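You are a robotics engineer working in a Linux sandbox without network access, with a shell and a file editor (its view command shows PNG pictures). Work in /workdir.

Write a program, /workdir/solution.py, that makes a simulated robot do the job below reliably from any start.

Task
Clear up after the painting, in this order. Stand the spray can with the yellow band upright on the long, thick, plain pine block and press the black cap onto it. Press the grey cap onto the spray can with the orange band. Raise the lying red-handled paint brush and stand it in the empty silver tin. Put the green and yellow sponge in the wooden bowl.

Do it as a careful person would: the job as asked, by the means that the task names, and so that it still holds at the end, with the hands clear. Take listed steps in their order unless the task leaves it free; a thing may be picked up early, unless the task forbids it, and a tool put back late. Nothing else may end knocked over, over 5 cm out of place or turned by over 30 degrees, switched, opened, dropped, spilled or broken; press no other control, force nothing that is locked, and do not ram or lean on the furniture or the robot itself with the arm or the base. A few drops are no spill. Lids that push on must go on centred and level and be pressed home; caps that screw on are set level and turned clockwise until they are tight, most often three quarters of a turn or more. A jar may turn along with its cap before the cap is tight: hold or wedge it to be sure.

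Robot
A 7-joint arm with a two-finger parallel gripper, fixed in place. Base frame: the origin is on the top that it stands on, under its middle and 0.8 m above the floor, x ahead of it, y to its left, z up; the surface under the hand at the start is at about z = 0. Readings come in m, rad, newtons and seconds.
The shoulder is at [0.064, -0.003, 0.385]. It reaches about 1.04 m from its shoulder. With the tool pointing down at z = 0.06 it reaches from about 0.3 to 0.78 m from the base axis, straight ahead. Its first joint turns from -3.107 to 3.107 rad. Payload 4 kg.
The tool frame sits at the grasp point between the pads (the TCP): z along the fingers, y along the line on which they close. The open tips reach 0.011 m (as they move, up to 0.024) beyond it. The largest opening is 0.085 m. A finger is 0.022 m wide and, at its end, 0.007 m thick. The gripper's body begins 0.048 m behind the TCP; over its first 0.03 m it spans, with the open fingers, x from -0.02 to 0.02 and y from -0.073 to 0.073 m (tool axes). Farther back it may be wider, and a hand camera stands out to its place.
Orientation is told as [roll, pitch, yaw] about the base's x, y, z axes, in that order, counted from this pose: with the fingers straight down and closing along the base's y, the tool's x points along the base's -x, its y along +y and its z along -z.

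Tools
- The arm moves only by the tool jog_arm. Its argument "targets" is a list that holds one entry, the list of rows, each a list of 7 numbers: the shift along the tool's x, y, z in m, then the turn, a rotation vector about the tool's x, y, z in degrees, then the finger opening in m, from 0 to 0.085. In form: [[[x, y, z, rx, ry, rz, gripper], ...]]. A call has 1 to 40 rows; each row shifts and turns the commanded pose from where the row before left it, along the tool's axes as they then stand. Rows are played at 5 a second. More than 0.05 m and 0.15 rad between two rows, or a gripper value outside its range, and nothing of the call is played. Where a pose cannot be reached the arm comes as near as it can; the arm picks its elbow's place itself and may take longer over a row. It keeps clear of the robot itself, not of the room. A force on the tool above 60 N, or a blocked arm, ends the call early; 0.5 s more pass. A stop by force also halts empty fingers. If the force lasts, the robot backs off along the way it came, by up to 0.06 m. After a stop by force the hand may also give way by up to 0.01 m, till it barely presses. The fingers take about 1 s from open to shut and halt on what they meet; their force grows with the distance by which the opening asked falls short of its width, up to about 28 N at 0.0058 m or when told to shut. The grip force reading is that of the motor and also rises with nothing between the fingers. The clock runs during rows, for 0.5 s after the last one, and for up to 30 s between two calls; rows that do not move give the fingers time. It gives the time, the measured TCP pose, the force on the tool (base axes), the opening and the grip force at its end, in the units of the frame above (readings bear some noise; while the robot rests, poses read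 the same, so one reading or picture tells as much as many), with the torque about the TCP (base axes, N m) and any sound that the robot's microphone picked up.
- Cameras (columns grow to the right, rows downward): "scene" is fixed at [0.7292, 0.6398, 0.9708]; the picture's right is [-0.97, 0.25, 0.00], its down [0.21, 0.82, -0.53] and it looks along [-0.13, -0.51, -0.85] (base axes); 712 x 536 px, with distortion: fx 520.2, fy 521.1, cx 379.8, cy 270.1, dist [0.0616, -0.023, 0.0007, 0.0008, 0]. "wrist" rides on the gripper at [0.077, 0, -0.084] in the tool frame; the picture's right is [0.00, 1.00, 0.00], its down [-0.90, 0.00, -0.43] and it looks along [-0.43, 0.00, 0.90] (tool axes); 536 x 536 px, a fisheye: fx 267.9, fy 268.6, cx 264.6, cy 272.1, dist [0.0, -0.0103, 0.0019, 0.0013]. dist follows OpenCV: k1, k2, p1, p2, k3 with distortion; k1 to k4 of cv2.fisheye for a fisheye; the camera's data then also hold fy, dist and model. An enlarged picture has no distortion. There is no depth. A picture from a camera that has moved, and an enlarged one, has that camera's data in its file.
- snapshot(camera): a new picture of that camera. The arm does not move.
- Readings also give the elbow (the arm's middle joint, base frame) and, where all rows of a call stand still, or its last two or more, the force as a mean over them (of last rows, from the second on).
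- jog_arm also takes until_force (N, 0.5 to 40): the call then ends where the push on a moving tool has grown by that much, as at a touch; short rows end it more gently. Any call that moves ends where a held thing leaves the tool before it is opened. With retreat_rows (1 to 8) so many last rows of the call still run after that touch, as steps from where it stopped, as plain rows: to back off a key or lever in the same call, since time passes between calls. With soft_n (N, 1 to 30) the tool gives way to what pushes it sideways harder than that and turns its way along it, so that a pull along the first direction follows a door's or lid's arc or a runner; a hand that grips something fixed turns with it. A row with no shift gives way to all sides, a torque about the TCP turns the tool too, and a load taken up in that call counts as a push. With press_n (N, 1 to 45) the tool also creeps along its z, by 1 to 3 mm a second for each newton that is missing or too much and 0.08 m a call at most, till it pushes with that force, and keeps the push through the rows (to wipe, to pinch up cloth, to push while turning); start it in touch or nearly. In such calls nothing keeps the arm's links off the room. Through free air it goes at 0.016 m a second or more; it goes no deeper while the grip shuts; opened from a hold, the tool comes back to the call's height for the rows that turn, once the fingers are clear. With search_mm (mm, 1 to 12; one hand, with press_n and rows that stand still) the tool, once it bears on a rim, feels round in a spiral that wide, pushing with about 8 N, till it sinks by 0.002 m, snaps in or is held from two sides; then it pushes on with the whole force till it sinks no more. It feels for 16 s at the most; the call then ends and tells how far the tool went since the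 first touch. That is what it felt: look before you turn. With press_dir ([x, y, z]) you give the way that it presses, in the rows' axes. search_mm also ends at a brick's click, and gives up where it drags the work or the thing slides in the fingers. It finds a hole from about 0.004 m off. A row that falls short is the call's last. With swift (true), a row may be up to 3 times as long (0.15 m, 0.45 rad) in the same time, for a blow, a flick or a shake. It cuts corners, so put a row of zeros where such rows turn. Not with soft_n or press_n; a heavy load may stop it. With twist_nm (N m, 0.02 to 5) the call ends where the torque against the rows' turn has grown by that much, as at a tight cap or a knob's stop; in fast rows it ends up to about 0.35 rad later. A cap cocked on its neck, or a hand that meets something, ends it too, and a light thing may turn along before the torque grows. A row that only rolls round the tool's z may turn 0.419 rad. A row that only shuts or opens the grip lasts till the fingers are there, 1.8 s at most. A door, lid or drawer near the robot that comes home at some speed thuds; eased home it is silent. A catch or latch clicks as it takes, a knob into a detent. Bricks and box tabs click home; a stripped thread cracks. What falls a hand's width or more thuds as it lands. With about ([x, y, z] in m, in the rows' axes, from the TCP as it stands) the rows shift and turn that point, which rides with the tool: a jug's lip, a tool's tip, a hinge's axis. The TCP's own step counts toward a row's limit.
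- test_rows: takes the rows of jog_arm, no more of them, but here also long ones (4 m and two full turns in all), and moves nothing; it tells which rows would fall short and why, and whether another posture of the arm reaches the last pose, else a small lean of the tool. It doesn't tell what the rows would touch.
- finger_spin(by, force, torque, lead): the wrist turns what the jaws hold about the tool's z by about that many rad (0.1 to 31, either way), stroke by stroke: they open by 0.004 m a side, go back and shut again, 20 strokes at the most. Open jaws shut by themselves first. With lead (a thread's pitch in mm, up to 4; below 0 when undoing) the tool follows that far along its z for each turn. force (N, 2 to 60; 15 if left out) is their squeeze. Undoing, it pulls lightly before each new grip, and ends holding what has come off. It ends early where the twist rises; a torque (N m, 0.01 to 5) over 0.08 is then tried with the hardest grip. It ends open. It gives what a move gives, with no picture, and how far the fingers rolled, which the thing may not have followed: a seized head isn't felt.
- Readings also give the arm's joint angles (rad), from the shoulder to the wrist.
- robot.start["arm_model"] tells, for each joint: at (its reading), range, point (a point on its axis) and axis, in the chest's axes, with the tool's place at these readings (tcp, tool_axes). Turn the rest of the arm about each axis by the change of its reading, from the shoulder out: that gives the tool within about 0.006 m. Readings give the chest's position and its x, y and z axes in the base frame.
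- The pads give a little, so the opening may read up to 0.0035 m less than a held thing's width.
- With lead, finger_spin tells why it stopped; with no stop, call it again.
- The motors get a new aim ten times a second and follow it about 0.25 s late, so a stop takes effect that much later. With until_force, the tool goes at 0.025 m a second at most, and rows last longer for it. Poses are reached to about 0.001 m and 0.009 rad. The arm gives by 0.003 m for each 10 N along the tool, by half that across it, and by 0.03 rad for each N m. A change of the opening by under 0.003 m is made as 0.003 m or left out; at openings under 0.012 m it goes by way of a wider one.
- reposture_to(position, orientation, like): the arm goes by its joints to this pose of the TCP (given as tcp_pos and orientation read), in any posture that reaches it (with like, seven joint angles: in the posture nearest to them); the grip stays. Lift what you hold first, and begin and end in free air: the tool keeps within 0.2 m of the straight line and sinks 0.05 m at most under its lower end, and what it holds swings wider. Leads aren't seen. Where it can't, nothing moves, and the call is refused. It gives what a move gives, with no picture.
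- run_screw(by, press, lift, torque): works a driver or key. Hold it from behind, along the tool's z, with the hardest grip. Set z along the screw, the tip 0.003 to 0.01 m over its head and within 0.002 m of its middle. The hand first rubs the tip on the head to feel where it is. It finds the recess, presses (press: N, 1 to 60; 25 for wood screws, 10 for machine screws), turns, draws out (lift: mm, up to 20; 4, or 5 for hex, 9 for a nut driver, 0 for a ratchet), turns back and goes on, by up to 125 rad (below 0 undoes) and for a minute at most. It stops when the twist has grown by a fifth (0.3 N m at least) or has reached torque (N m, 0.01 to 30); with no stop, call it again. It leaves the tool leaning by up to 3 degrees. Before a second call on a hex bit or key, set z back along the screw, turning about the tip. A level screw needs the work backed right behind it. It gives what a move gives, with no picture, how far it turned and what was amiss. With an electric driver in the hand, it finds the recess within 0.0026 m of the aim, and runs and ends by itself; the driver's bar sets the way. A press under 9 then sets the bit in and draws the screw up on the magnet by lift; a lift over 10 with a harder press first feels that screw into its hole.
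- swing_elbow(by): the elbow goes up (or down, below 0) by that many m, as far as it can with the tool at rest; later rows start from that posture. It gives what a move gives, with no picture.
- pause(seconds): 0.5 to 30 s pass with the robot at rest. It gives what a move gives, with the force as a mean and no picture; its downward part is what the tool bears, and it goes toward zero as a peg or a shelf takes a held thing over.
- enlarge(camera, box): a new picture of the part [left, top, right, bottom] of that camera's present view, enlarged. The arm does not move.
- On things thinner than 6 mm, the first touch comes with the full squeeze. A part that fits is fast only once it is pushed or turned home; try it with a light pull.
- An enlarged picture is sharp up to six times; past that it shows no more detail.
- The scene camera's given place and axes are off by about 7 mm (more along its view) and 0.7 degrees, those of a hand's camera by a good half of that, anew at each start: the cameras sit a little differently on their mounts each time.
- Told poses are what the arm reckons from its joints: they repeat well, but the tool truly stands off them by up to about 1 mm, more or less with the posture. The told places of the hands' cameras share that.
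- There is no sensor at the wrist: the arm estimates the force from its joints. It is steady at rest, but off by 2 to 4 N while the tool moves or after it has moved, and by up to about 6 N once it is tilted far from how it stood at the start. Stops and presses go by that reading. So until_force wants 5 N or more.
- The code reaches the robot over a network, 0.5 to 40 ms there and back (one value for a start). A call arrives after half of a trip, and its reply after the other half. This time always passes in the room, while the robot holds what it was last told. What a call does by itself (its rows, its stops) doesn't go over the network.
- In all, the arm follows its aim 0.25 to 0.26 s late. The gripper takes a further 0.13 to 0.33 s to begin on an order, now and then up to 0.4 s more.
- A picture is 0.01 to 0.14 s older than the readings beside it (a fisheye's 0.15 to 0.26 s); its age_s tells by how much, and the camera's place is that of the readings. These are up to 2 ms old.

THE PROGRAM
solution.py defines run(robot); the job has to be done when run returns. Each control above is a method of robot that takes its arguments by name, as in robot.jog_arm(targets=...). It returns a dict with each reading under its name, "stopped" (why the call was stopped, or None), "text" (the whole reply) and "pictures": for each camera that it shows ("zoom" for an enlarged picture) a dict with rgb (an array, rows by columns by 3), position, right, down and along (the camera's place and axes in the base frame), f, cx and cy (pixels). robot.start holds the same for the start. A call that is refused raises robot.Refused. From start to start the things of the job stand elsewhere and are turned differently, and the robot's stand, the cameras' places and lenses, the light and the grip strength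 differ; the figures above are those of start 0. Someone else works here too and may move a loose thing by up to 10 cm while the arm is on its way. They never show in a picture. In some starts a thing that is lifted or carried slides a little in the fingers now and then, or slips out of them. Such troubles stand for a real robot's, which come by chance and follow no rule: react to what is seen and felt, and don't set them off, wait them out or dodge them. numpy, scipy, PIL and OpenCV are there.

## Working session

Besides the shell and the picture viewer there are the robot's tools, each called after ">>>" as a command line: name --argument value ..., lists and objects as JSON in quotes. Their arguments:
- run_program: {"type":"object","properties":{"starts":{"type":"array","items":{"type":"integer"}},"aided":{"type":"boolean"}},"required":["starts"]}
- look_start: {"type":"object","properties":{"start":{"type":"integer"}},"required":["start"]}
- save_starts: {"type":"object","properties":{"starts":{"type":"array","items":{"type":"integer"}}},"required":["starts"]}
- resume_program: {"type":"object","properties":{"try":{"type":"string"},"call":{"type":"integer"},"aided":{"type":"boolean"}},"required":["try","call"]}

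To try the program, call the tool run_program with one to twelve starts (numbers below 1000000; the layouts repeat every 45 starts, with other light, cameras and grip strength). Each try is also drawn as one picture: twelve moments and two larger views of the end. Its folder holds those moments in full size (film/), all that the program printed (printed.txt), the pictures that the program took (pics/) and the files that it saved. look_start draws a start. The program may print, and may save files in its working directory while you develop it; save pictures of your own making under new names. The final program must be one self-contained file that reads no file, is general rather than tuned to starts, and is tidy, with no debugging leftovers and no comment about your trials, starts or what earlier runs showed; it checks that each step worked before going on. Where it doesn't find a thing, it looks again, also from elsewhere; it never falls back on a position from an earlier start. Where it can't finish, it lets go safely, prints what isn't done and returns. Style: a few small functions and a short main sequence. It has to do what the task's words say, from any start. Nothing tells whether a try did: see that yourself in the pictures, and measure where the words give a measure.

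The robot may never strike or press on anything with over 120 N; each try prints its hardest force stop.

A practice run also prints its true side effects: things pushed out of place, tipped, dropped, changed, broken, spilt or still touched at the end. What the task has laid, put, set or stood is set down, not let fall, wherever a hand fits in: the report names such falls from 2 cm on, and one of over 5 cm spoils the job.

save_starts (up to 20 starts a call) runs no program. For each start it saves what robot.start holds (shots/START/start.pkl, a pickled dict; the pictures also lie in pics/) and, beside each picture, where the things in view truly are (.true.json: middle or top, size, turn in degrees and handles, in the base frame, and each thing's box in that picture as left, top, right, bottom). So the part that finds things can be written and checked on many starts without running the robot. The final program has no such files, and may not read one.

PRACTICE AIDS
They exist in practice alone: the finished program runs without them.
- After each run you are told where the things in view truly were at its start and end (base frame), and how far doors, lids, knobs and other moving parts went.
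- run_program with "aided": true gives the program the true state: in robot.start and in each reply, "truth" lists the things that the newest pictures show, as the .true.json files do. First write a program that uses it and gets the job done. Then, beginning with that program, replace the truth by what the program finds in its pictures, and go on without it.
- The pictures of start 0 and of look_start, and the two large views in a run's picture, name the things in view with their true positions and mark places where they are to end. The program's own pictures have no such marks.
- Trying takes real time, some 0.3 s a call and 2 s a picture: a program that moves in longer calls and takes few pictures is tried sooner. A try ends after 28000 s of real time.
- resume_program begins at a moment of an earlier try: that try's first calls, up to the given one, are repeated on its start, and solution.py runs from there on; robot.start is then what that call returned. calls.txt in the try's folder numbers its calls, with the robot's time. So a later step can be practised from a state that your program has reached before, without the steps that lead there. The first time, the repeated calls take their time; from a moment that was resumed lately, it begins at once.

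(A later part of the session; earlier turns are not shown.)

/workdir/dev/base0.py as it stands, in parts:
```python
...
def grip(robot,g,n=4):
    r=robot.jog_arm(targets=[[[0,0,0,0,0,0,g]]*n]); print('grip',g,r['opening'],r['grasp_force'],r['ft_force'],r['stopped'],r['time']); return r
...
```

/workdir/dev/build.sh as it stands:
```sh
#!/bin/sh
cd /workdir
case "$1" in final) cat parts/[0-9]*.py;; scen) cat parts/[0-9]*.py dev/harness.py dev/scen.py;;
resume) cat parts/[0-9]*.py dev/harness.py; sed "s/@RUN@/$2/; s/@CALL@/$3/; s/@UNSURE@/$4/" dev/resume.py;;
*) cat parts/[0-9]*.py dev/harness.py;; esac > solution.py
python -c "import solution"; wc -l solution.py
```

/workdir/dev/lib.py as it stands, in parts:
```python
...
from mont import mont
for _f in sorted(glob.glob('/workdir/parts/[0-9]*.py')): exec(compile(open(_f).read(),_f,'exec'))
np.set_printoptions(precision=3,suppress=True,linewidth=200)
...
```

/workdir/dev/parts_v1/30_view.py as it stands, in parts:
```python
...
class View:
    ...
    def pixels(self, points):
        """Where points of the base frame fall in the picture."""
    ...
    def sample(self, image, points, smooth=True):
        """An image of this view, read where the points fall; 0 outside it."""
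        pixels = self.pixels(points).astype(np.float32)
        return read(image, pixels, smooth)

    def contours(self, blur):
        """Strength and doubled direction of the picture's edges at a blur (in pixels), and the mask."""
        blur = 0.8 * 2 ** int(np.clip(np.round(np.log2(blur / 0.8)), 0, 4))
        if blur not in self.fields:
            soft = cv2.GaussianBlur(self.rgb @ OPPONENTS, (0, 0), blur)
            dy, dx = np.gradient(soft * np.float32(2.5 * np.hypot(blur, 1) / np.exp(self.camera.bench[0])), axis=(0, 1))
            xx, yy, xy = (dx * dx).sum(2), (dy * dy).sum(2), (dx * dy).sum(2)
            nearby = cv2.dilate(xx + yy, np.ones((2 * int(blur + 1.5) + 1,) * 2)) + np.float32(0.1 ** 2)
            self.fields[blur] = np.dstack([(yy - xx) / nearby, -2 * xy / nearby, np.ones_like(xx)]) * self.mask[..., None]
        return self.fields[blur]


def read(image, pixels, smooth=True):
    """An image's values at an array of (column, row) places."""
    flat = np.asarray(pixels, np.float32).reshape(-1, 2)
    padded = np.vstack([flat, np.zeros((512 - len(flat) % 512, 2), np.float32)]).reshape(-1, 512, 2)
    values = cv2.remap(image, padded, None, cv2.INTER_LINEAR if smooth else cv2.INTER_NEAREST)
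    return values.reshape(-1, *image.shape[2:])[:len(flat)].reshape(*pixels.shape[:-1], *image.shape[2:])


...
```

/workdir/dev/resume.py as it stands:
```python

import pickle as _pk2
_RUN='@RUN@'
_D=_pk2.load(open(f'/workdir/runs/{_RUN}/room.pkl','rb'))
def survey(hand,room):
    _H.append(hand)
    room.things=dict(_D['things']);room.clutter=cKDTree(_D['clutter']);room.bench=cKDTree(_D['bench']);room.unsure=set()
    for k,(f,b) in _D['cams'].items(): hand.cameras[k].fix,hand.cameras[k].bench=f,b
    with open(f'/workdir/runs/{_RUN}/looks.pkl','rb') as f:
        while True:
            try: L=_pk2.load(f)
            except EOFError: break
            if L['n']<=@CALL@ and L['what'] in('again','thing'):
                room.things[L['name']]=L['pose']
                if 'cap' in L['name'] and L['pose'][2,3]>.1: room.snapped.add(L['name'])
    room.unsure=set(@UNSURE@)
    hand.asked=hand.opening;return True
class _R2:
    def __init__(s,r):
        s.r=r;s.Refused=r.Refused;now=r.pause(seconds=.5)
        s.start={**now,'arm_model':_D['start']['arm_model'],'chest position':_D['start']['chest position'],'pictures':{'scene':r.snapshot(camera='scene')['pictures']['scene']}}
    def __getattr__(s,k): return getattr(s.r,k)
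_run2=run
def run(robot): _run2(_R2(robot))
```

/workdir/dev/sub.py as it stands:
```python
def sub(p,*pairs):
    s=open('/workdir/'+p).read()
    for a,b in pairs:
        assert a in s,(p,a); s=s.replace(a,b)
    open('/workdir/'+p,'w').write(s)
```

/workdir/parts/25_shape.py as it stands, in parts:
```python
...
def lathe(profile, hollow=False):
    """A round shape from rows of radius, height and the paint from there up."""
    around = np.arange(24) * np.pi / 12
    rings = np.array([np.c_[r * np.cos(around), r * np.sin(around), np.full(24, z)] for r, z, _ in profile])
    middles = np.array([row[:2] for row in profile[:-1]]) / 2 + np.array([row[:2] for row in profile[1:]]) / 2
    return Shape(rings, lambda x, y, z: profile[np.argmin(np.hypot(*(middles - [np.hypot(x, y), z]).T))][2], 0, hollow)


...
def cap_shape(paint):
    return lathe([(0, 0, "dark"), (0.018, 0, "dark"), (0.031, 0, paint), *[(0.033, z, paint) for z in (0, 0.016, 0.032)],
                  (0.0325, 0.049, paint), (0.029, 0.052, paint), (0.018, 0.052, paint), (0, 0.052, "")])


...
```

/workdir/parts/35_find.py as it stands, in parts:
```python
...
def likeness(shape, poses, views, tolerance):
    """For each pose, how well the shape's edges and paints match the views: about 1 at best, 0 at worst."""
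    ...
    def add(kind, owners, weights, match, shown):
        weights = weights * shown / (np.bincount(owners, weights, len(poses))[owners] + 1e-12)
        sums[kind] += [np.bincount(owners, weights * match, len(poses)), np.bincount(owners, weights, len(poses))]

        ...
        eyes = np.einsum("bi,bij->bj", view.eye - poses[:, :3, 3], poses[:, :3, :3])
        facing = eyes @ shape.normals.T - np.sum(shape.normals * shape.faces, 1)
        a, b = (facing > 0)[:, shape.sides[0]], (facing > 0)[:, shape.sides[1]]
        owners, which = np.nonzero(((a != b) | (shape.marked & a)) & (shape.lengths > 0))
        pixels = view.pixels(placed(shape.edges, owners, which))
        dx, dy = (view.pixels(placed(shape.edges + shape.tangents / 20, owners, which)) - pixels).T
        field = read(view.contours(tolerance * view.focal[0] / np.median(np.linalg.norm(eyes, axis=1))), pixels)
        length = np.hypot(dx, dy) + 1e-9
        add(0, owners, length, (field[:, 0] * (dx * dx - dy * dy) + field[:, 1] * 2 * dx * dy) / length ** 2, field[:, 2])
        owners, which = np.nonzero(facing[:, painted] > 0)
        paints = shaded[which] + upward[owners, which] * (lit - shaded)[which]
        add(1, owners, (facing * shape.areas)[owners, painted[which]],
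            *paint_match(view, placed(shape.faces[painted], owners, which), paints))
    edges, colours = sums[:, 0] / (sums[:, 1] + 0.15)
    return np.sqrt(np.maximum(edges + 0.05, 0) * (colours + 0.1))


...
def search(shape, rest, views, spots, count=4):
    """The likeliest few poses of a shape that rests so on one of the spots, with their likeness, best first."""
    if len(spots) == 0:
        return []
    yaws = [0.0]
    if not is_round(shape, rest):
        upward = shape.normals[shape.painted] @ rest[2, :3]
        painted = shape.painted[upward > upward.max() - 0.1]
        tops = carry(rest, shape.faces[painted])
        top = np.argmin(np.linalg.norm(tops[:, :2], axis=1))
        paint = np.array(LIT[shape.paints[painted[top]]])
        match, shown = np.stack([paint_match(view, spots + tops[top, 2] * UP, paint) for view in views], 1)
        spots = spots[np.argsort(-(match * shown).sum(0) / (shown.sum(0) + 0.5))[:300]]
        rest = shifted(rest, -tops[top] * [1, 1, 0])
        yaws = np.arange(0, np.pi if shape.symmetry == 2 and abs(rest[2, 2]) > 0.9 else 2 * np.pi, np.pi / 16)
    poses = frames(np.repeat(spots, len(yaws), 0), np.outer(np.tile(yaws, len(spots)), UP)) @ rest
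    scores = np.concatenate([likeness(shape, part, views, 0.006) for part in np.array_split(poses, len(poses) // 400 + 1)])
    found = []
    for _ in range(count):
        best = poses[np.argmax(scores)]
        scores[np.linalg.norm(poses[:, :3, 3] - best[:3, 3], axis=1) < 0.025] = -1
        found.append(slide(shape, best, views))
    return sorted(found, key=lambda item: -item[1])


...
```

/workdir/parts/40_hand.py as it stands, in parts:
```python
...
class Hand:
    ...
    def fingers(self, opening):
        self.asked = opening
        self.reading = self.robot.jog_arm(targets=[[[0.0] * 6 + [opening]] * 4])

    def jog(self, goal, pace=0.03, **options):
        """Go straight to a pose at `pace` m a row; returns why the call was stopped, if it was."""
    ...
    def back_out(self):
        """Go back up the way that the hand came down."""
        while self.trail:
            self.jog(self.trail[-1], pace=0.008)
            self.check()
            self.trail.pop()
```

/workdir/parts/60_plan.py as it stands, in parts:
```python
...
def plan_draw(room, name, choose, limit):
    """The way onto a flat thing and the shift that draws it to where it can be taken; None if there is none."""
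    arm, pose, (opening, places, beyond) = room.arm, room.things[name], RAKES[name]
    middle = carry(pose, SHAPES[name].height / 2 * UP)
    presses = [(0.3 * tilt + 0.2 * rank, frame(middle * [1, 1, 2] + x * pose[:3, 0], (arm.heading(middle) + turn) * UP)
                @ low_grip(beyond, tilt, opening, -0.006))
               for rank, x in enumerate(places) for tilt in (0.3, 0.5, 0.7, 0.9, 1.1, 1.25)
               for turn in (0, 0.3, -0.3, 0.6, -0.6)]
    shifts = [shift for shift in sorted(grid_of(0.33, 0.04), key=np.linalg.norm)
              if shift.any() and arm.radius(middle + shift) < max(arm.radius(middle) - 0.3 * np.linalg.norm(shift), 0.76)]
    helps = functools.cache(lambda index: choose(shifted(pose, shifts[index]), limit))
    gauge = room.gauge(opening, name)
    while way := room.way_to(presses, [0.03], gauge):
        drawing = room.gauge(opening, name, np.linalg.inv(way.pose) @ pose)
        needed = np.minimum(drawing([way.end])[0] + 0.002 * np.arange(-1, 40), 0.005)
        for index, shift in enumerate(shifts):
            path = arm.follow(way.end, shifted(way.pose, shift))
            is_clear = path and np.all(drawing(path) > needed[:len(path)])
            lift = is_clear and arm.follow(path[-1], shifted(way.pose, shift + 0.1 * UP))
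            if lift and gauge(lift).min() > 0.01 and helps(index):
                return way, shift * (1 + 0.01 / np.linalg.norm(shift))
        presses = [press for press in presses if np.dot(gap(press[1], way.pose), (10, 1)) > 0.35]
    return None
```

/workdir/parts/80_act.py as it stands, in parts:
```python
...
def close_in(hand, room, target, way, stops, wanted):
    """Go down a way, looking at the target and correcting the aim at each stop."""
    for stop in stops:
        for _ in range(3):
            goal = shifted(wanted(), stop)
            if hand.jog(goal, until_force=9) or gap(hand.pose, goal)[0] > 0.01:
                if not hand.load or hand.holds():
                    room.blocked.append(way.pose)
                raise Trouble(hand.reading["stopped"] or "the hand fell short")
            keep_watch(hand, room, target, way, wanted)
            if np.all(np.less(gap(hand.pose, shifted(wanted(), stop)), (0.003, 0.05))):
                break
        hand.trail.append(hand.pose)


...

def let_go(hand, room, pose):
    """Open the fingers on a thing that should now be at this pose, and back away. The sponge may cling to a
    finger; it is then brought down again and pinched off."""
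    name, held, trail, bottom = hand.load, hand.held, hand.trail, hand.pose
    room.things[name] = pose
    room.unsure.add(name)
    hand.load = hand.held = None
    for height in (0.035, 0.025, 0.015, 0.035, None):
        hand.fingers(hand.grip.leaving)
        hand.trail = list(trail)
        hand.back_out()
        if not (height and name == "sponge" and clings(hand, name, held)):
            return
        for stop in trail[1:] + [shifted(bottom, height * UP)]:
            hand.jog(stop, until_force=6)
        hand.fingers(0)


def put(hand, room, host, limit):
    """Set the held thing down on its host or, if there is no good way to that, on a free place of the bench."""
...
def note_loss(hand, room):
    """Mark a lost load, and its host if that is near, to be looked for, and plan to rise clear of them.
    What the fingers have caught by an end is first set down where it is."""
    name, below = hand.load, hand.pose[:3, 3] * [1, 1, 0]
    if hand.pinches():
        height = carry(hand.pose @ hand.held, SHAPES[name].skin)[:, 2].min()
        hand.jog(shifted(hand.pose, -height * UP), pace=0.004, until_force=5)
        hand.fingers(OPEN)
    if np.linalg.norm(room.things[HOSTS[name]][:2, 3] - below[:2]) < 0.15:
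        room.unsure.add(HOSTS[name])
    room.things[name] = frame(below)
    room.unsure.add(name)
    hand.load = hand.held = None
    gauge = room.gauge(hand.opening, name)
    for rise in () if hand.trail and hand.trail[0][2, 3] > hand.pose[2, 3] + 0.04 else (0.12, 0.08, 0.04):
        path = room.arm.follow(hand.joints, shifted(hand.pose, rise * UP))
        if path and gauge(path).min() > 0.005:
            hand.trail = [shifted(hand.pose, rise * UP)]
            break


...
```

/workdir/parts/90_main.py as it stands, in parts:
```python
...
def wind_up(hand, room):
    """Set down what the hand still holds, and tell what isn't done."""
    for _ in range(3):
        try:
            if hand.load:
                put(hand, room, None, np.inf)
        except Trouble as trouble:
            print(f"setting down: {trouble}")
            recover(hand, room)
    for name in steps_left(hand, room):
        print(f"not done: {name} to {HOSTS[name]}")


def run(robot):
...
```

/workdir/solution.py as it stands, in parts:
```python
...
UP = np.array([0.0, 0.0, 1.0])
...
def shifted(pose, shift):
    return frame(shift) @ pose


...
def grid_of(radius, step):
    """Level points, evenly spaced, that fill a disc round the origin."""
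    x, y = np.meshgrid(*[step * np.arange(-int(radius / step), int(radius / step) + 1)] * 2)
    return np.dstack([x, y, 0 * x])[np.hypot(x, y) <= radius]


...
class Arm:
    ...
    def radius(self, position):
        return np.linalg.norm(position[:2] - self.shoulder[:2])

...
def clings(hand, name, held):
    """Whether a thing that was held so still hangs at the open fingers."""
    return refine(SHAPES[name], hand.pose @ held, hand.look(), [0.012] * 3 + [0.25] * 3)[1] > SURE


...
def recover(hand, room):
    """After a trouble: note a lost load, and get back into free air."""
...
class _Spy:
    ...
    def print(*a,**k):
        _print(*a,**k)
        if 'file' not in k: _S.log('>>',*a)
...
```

```bash
cd /workdir/dev && python - <<'E'
from sub import sub
sub('parts/25_shape.py',
('''    return lathe([(0, 0, "dark"), (0.018, 0, "dark"), (0.031, 0, paint), *[(0.033, z, paint) for z in (0, 0.016, 0.032)],
                  (0.0325, 0.049, paint), (0.029, 0.052, paint), (0.018, 0.052, paint), (0, 0.052, "")])
''','''    wall = [(0.031, 0), (0.033, 0), (0.033, 0.016), (0.033, 0.032), (0.0325, 0.049), (0.029, 0.052), (0.018, 0.052)]
    return lathe([(0, 0, "dark"), (0.018, 0, "dark"), *[(*point, paint) for point in wall], (0, 0.052, "")])
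'''))
sub('parts/30_view.py',
('''            self.fields[blur] = np.dstack([(yy - xx) / nearby, -2 * xy / nearby, np.ones_like(xx)]) * self.mask[..., None]
''','''            field = np.dstack([(yy - xx) / nearby, -2 * xy / nearby, np.ones_like(xx)])
            self.fields[blur] = field * self.mask[..., None]
'''),
('''        pixels = self.pixels(points).astype(np.float32)
        return read(image, pixels, smooth)
''','''        return read(image, self.pixels(points), smooth)
'''))
sub('parts/35_find.py',
('''        add(0, owners, length, (field[:, 0] * (dx * dx - dy * dy) + field[:, 1] * 2 * dx * dy) / length ** 2, field[:, 2])
''','''        aligned = (field[:, 0] * (dx * dx - dy * dy) + field[:, 1] * 2 * dx * dy) / length ** 2
        add(0, owners, length, aligned, field[:, 2])
'''),
('''    scores = np.concatenate([likeness(shape, part, views, 0.006) for part in np.array_split(poses, len(poses) // 400 + 1)])
    found = []
''','''    batches = np.array_split(poses, len(poses) // 400 + 1)
    scores, found = np.concatenate([likeness(shape, batch, views, 0.006) for batch in batches]), []
'''))
sub('parts/60_plan.py',
('''    shifts = [shift for shift in sorted(grid_of(0.33, 0.04), key=np.linalg.norm)
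              if shift.any() and arm.radius(middle + shift) < max(arm.radius(middle) - 0.3 * np.linalg.norm(shift), 0.76)]
''','''    shifts = [shift for shift in sorted(grid_of(0.33, 0.04), key=np.linalg.norm)[1:]
              if arm.radius(middle + shift) < max(arm.radius(middle) - 0.3 * np.linalg.norm(shift), 0.76)]
'''))
sub('parts/80_act.py',
('''    """Open the fingers on a thing that should now be at this pose, and back away. The sponge may cling to a
    finger; it is then brought down again and pinched off."""
    name, held, trail, bottom = hand.load, hand.held, hand.trail, hand.pose
    room.things[name] = pose
    room.unsure.add(name)
    hand.load = hand.held = None
    for height in (0.035, 0.025, 0.015, 0.035, None):
        hand.fingers(hand.grip.leaving)
        hand.trail = list(trail)
        hand.back_out()
        if not (height and name == "sponge" and clings(hand, name, held)):
            return
        for stop in trail[1:] + [shifted(bottom, height * UP)]:
            hand.jog(stop, until_force=6)
        hand.fingers(0)
''','''    """Open the fingers on a thing that should now be at this pose, and back away without it."""
    name, held, way_down = hand.load, hand.held, hand.trail + [hand.pose]
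    room.things[name] = pose
    room.unsure.add(name)
    hand.load = hand.held = None
    hand.fingers(hand.grip.leaving)
    hand.back_out()
    for height in (0.035, 0.025, 0.015, 0.035):
        if name != "sponge" or not clings(hand, name, held):
            break
        pinch_off(hand, way_down, height)
'''),
('''def let_go(''','''def pinch_off(hand, way_down, height):
    """Bring the sponge that clings to a finger down to this height over its place, and squeeze it off."""
    for stop in way_down[1:-1] + [shifted(way_down[-1], height * UP)]:
        hand.jog(stop, until_force=6)
    hand.fingers(0)
    hand.fingers(hand.grip.leaving)
    hand.trail = way_down[:-1]
    hand.back_out()


def let_go('''),
('''    """Mark a lost load, and its host if that is near, to be looked for, and plan to rise clear of them.
    What the fingers have caught by an end is first set down where it is."""''',
'''    """Mark a load that is lost or given up, and its host if that is near, to be looked for, and plan to rise
    clear of them. What the fingers still pinch is first set down where it is."""'''))
sub('parts/90_main.py',
('''    for _ in range(3):
        try:
            if hand.load:
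                put(hand, room, None, np.inf)
        except Trouble as trouble:
''','''    for tries in range(4):
        try:
            if hand.load and tries < 3:
                put(hand, room, None, np.inf)
            elif hand.load:
                note_loss(hand, room)
                hand.back_out()
        except Trouble as trouble:
'''))
sub('parts/40_hand.py',
('''            self.trail.pop()
''','''            self.trail.pop()


'''))
E
cd .. && dev/build.sh final && awk 'length>120{print FNR": "length}' solution.py; python - <<'E'
import ast,re
src=open('/workdir/solution.py').read();t=ast.parse(src)
names=[]
for n in t.body:
    if isinstance(n,(ast.FunctionDef,ast.ClassDef)):
        names.append(n.name)
        if isinstance(n,ast.ClassDef): names+=[m.name for m in n.body if isinstance(m,ast.FunctionDef)]
    if isinstance(n,ast.Assign): names+=[x.id for x in ast.walk(n.targets[0]) if isinstance(x,ast.Name)]
    if isinstance(n,(ast.Import,ast.ImportFrom)): names+=[a.asname or a.name for a in n.names]
print('unused',[n for n in names if len(re.findall(r'\b'+n+r'\b',src))<2])
for f in ast.walk(t):
    if isinstance(f,ast.FunctionDef):
        st={x.id for x in ast.walk(f) if isinstance(x,ast.Name) and isinstance(x.ctx,ast.Store)}|{a.arg for a in f.args.args};ld={x.id for x in ast.walk(f) if isinstance(x,ast.Name) and isinstance(x.ctx,ast.Load)}
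        if st-ld-{'_','self'}: print(f.name,st-ld)
print(sorted(((f.end_lineno-f.lineno+1,f.name) for f in ast.walk(t) if isinstance(f,ast.FunctionDef)),reverse=True)[:8])
print(re.findall(r'\n{4,}.*',src), [m for m in re.findall(r'[^\n]\n{1,2}# ------.*',src)])
E
```

```text
1658 solution.py
unused ['run']
[(30, 'likeness'), (27, 'put'), (24, 'survey'), (23, 'search'), (23, 'plan_draw'), (23, 'calibrate'), (22, 'grip_chooser'), (21, 'refine')]
['\n\n\n\n\n# ---------------------------------------------------------------- grips, seats and plans'] [')\n# ---------------------------------------------------------------- finding things']
```

```bash
cd /workdir/dev && python - <<'E'
from sub import sub
sub('parts/90_main.py',
('''    """Set down what the hand still holds, and tell what isn't done."""
    for tries in range(4):
        try:
            if hand.load and tries < 3:
                put(hand, room, None, np.inf)
            elif hand.load:
                note_loss(hand, room)
                hand.back_out()
        except Trouble as trouble:
            print(f"setting down: {trouble}")
            recover(hand, room)
''','''    """Set down what the hand still holds, on a free place if it can get to one, and tell what isn't done."""
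    for _ in range(3):
        try:
            if hand.load:
                put(hand, room, None, np.inf)
        except Trouble as trouble:
            print(f"setting down: {trouble}")
            recover(hand, room)
    if hand.load:
        note_loss(hand, room)
        recover(hand, room)
'''))
import glob
F=sorted(glob.glob('/workdir/parts/[0-9]*.py'))
for i,f in enumerate(F):
    s=open(f).read().strip('\n')+'\n'
    open(f,'w').write(('\n\n' if i else '')+s)
E
cd .. && dev/build.sh final && python - <<'E'
import re
src=open('/workdir/solution.py').read()
print(re.findall(r'\n{4,}.*',src), re.findall(r'[^\n]\n{1,2}# ------.*',src), re.findall(r'.*(?:truth|open\(|pickle).*',src))
E
tail -45 solution.py; cp solution.py dev/final_a.py
```

```text
1658 solution.py
[] [] []
    if hand.load:
        put(hand, room, host if hand.load == name and host not in room.unsure else None, limit)
    elif host in room.unsure or name in room.unsure:
        find_again(hand, room, host if host in room.unsure else name)
    elif room.things[host][2, 2] < 0.9:
        raise Trouble(f"the {host} has fallen over", weight=TRIES)
    else:
        fetch(hand, room, name, host, limit)


def work(hand, room):
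    """Go on with the first step that is left, until all are done or have used up their tries."""
    tries = dict.fromkeys(HOSTS, 0.0)
    while name := next((name for name in steps_left(hand, room) if tries[name] < TRIES), None):
        try:
            advance(hand, room, name, FAIR_PRICE + 0.5 * tries[name])
            tries[name] += 0.2
        except Exception as trouble:  # whatever went wrong, the arm is not left halfway
            print(f"{name}: {trouble}")
            tries[name] += trouble.weight if isinstance(trouble, Trouble) else TRIES / 3
            recover(hand, room)


def wind_up(hand, room):
    """Set down what the hand still holds, on a free place if it can get to one, and tell what isn't done."""
    for _ in range(3):
        try:
            if hand.load:
                put(hand, room, None, np.inf)
        except Trouble as trouble:
            print(f"setting down: {trouble}")
            recover(hand, room)
    if hand.load:
        note_loss(hand, room)
        recover(hand, room)
    for name in steps_left(hand, room):
        print(f"not done: {name} to {HOSTS[name]}")


def run(robot):
    hand = Hand(robot)
    room = Room(hand.arm, robot.start["pictures"]["scene"])
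    if survey(hand, room):
        work(hand, room)
    wind_up(hand, room)
```

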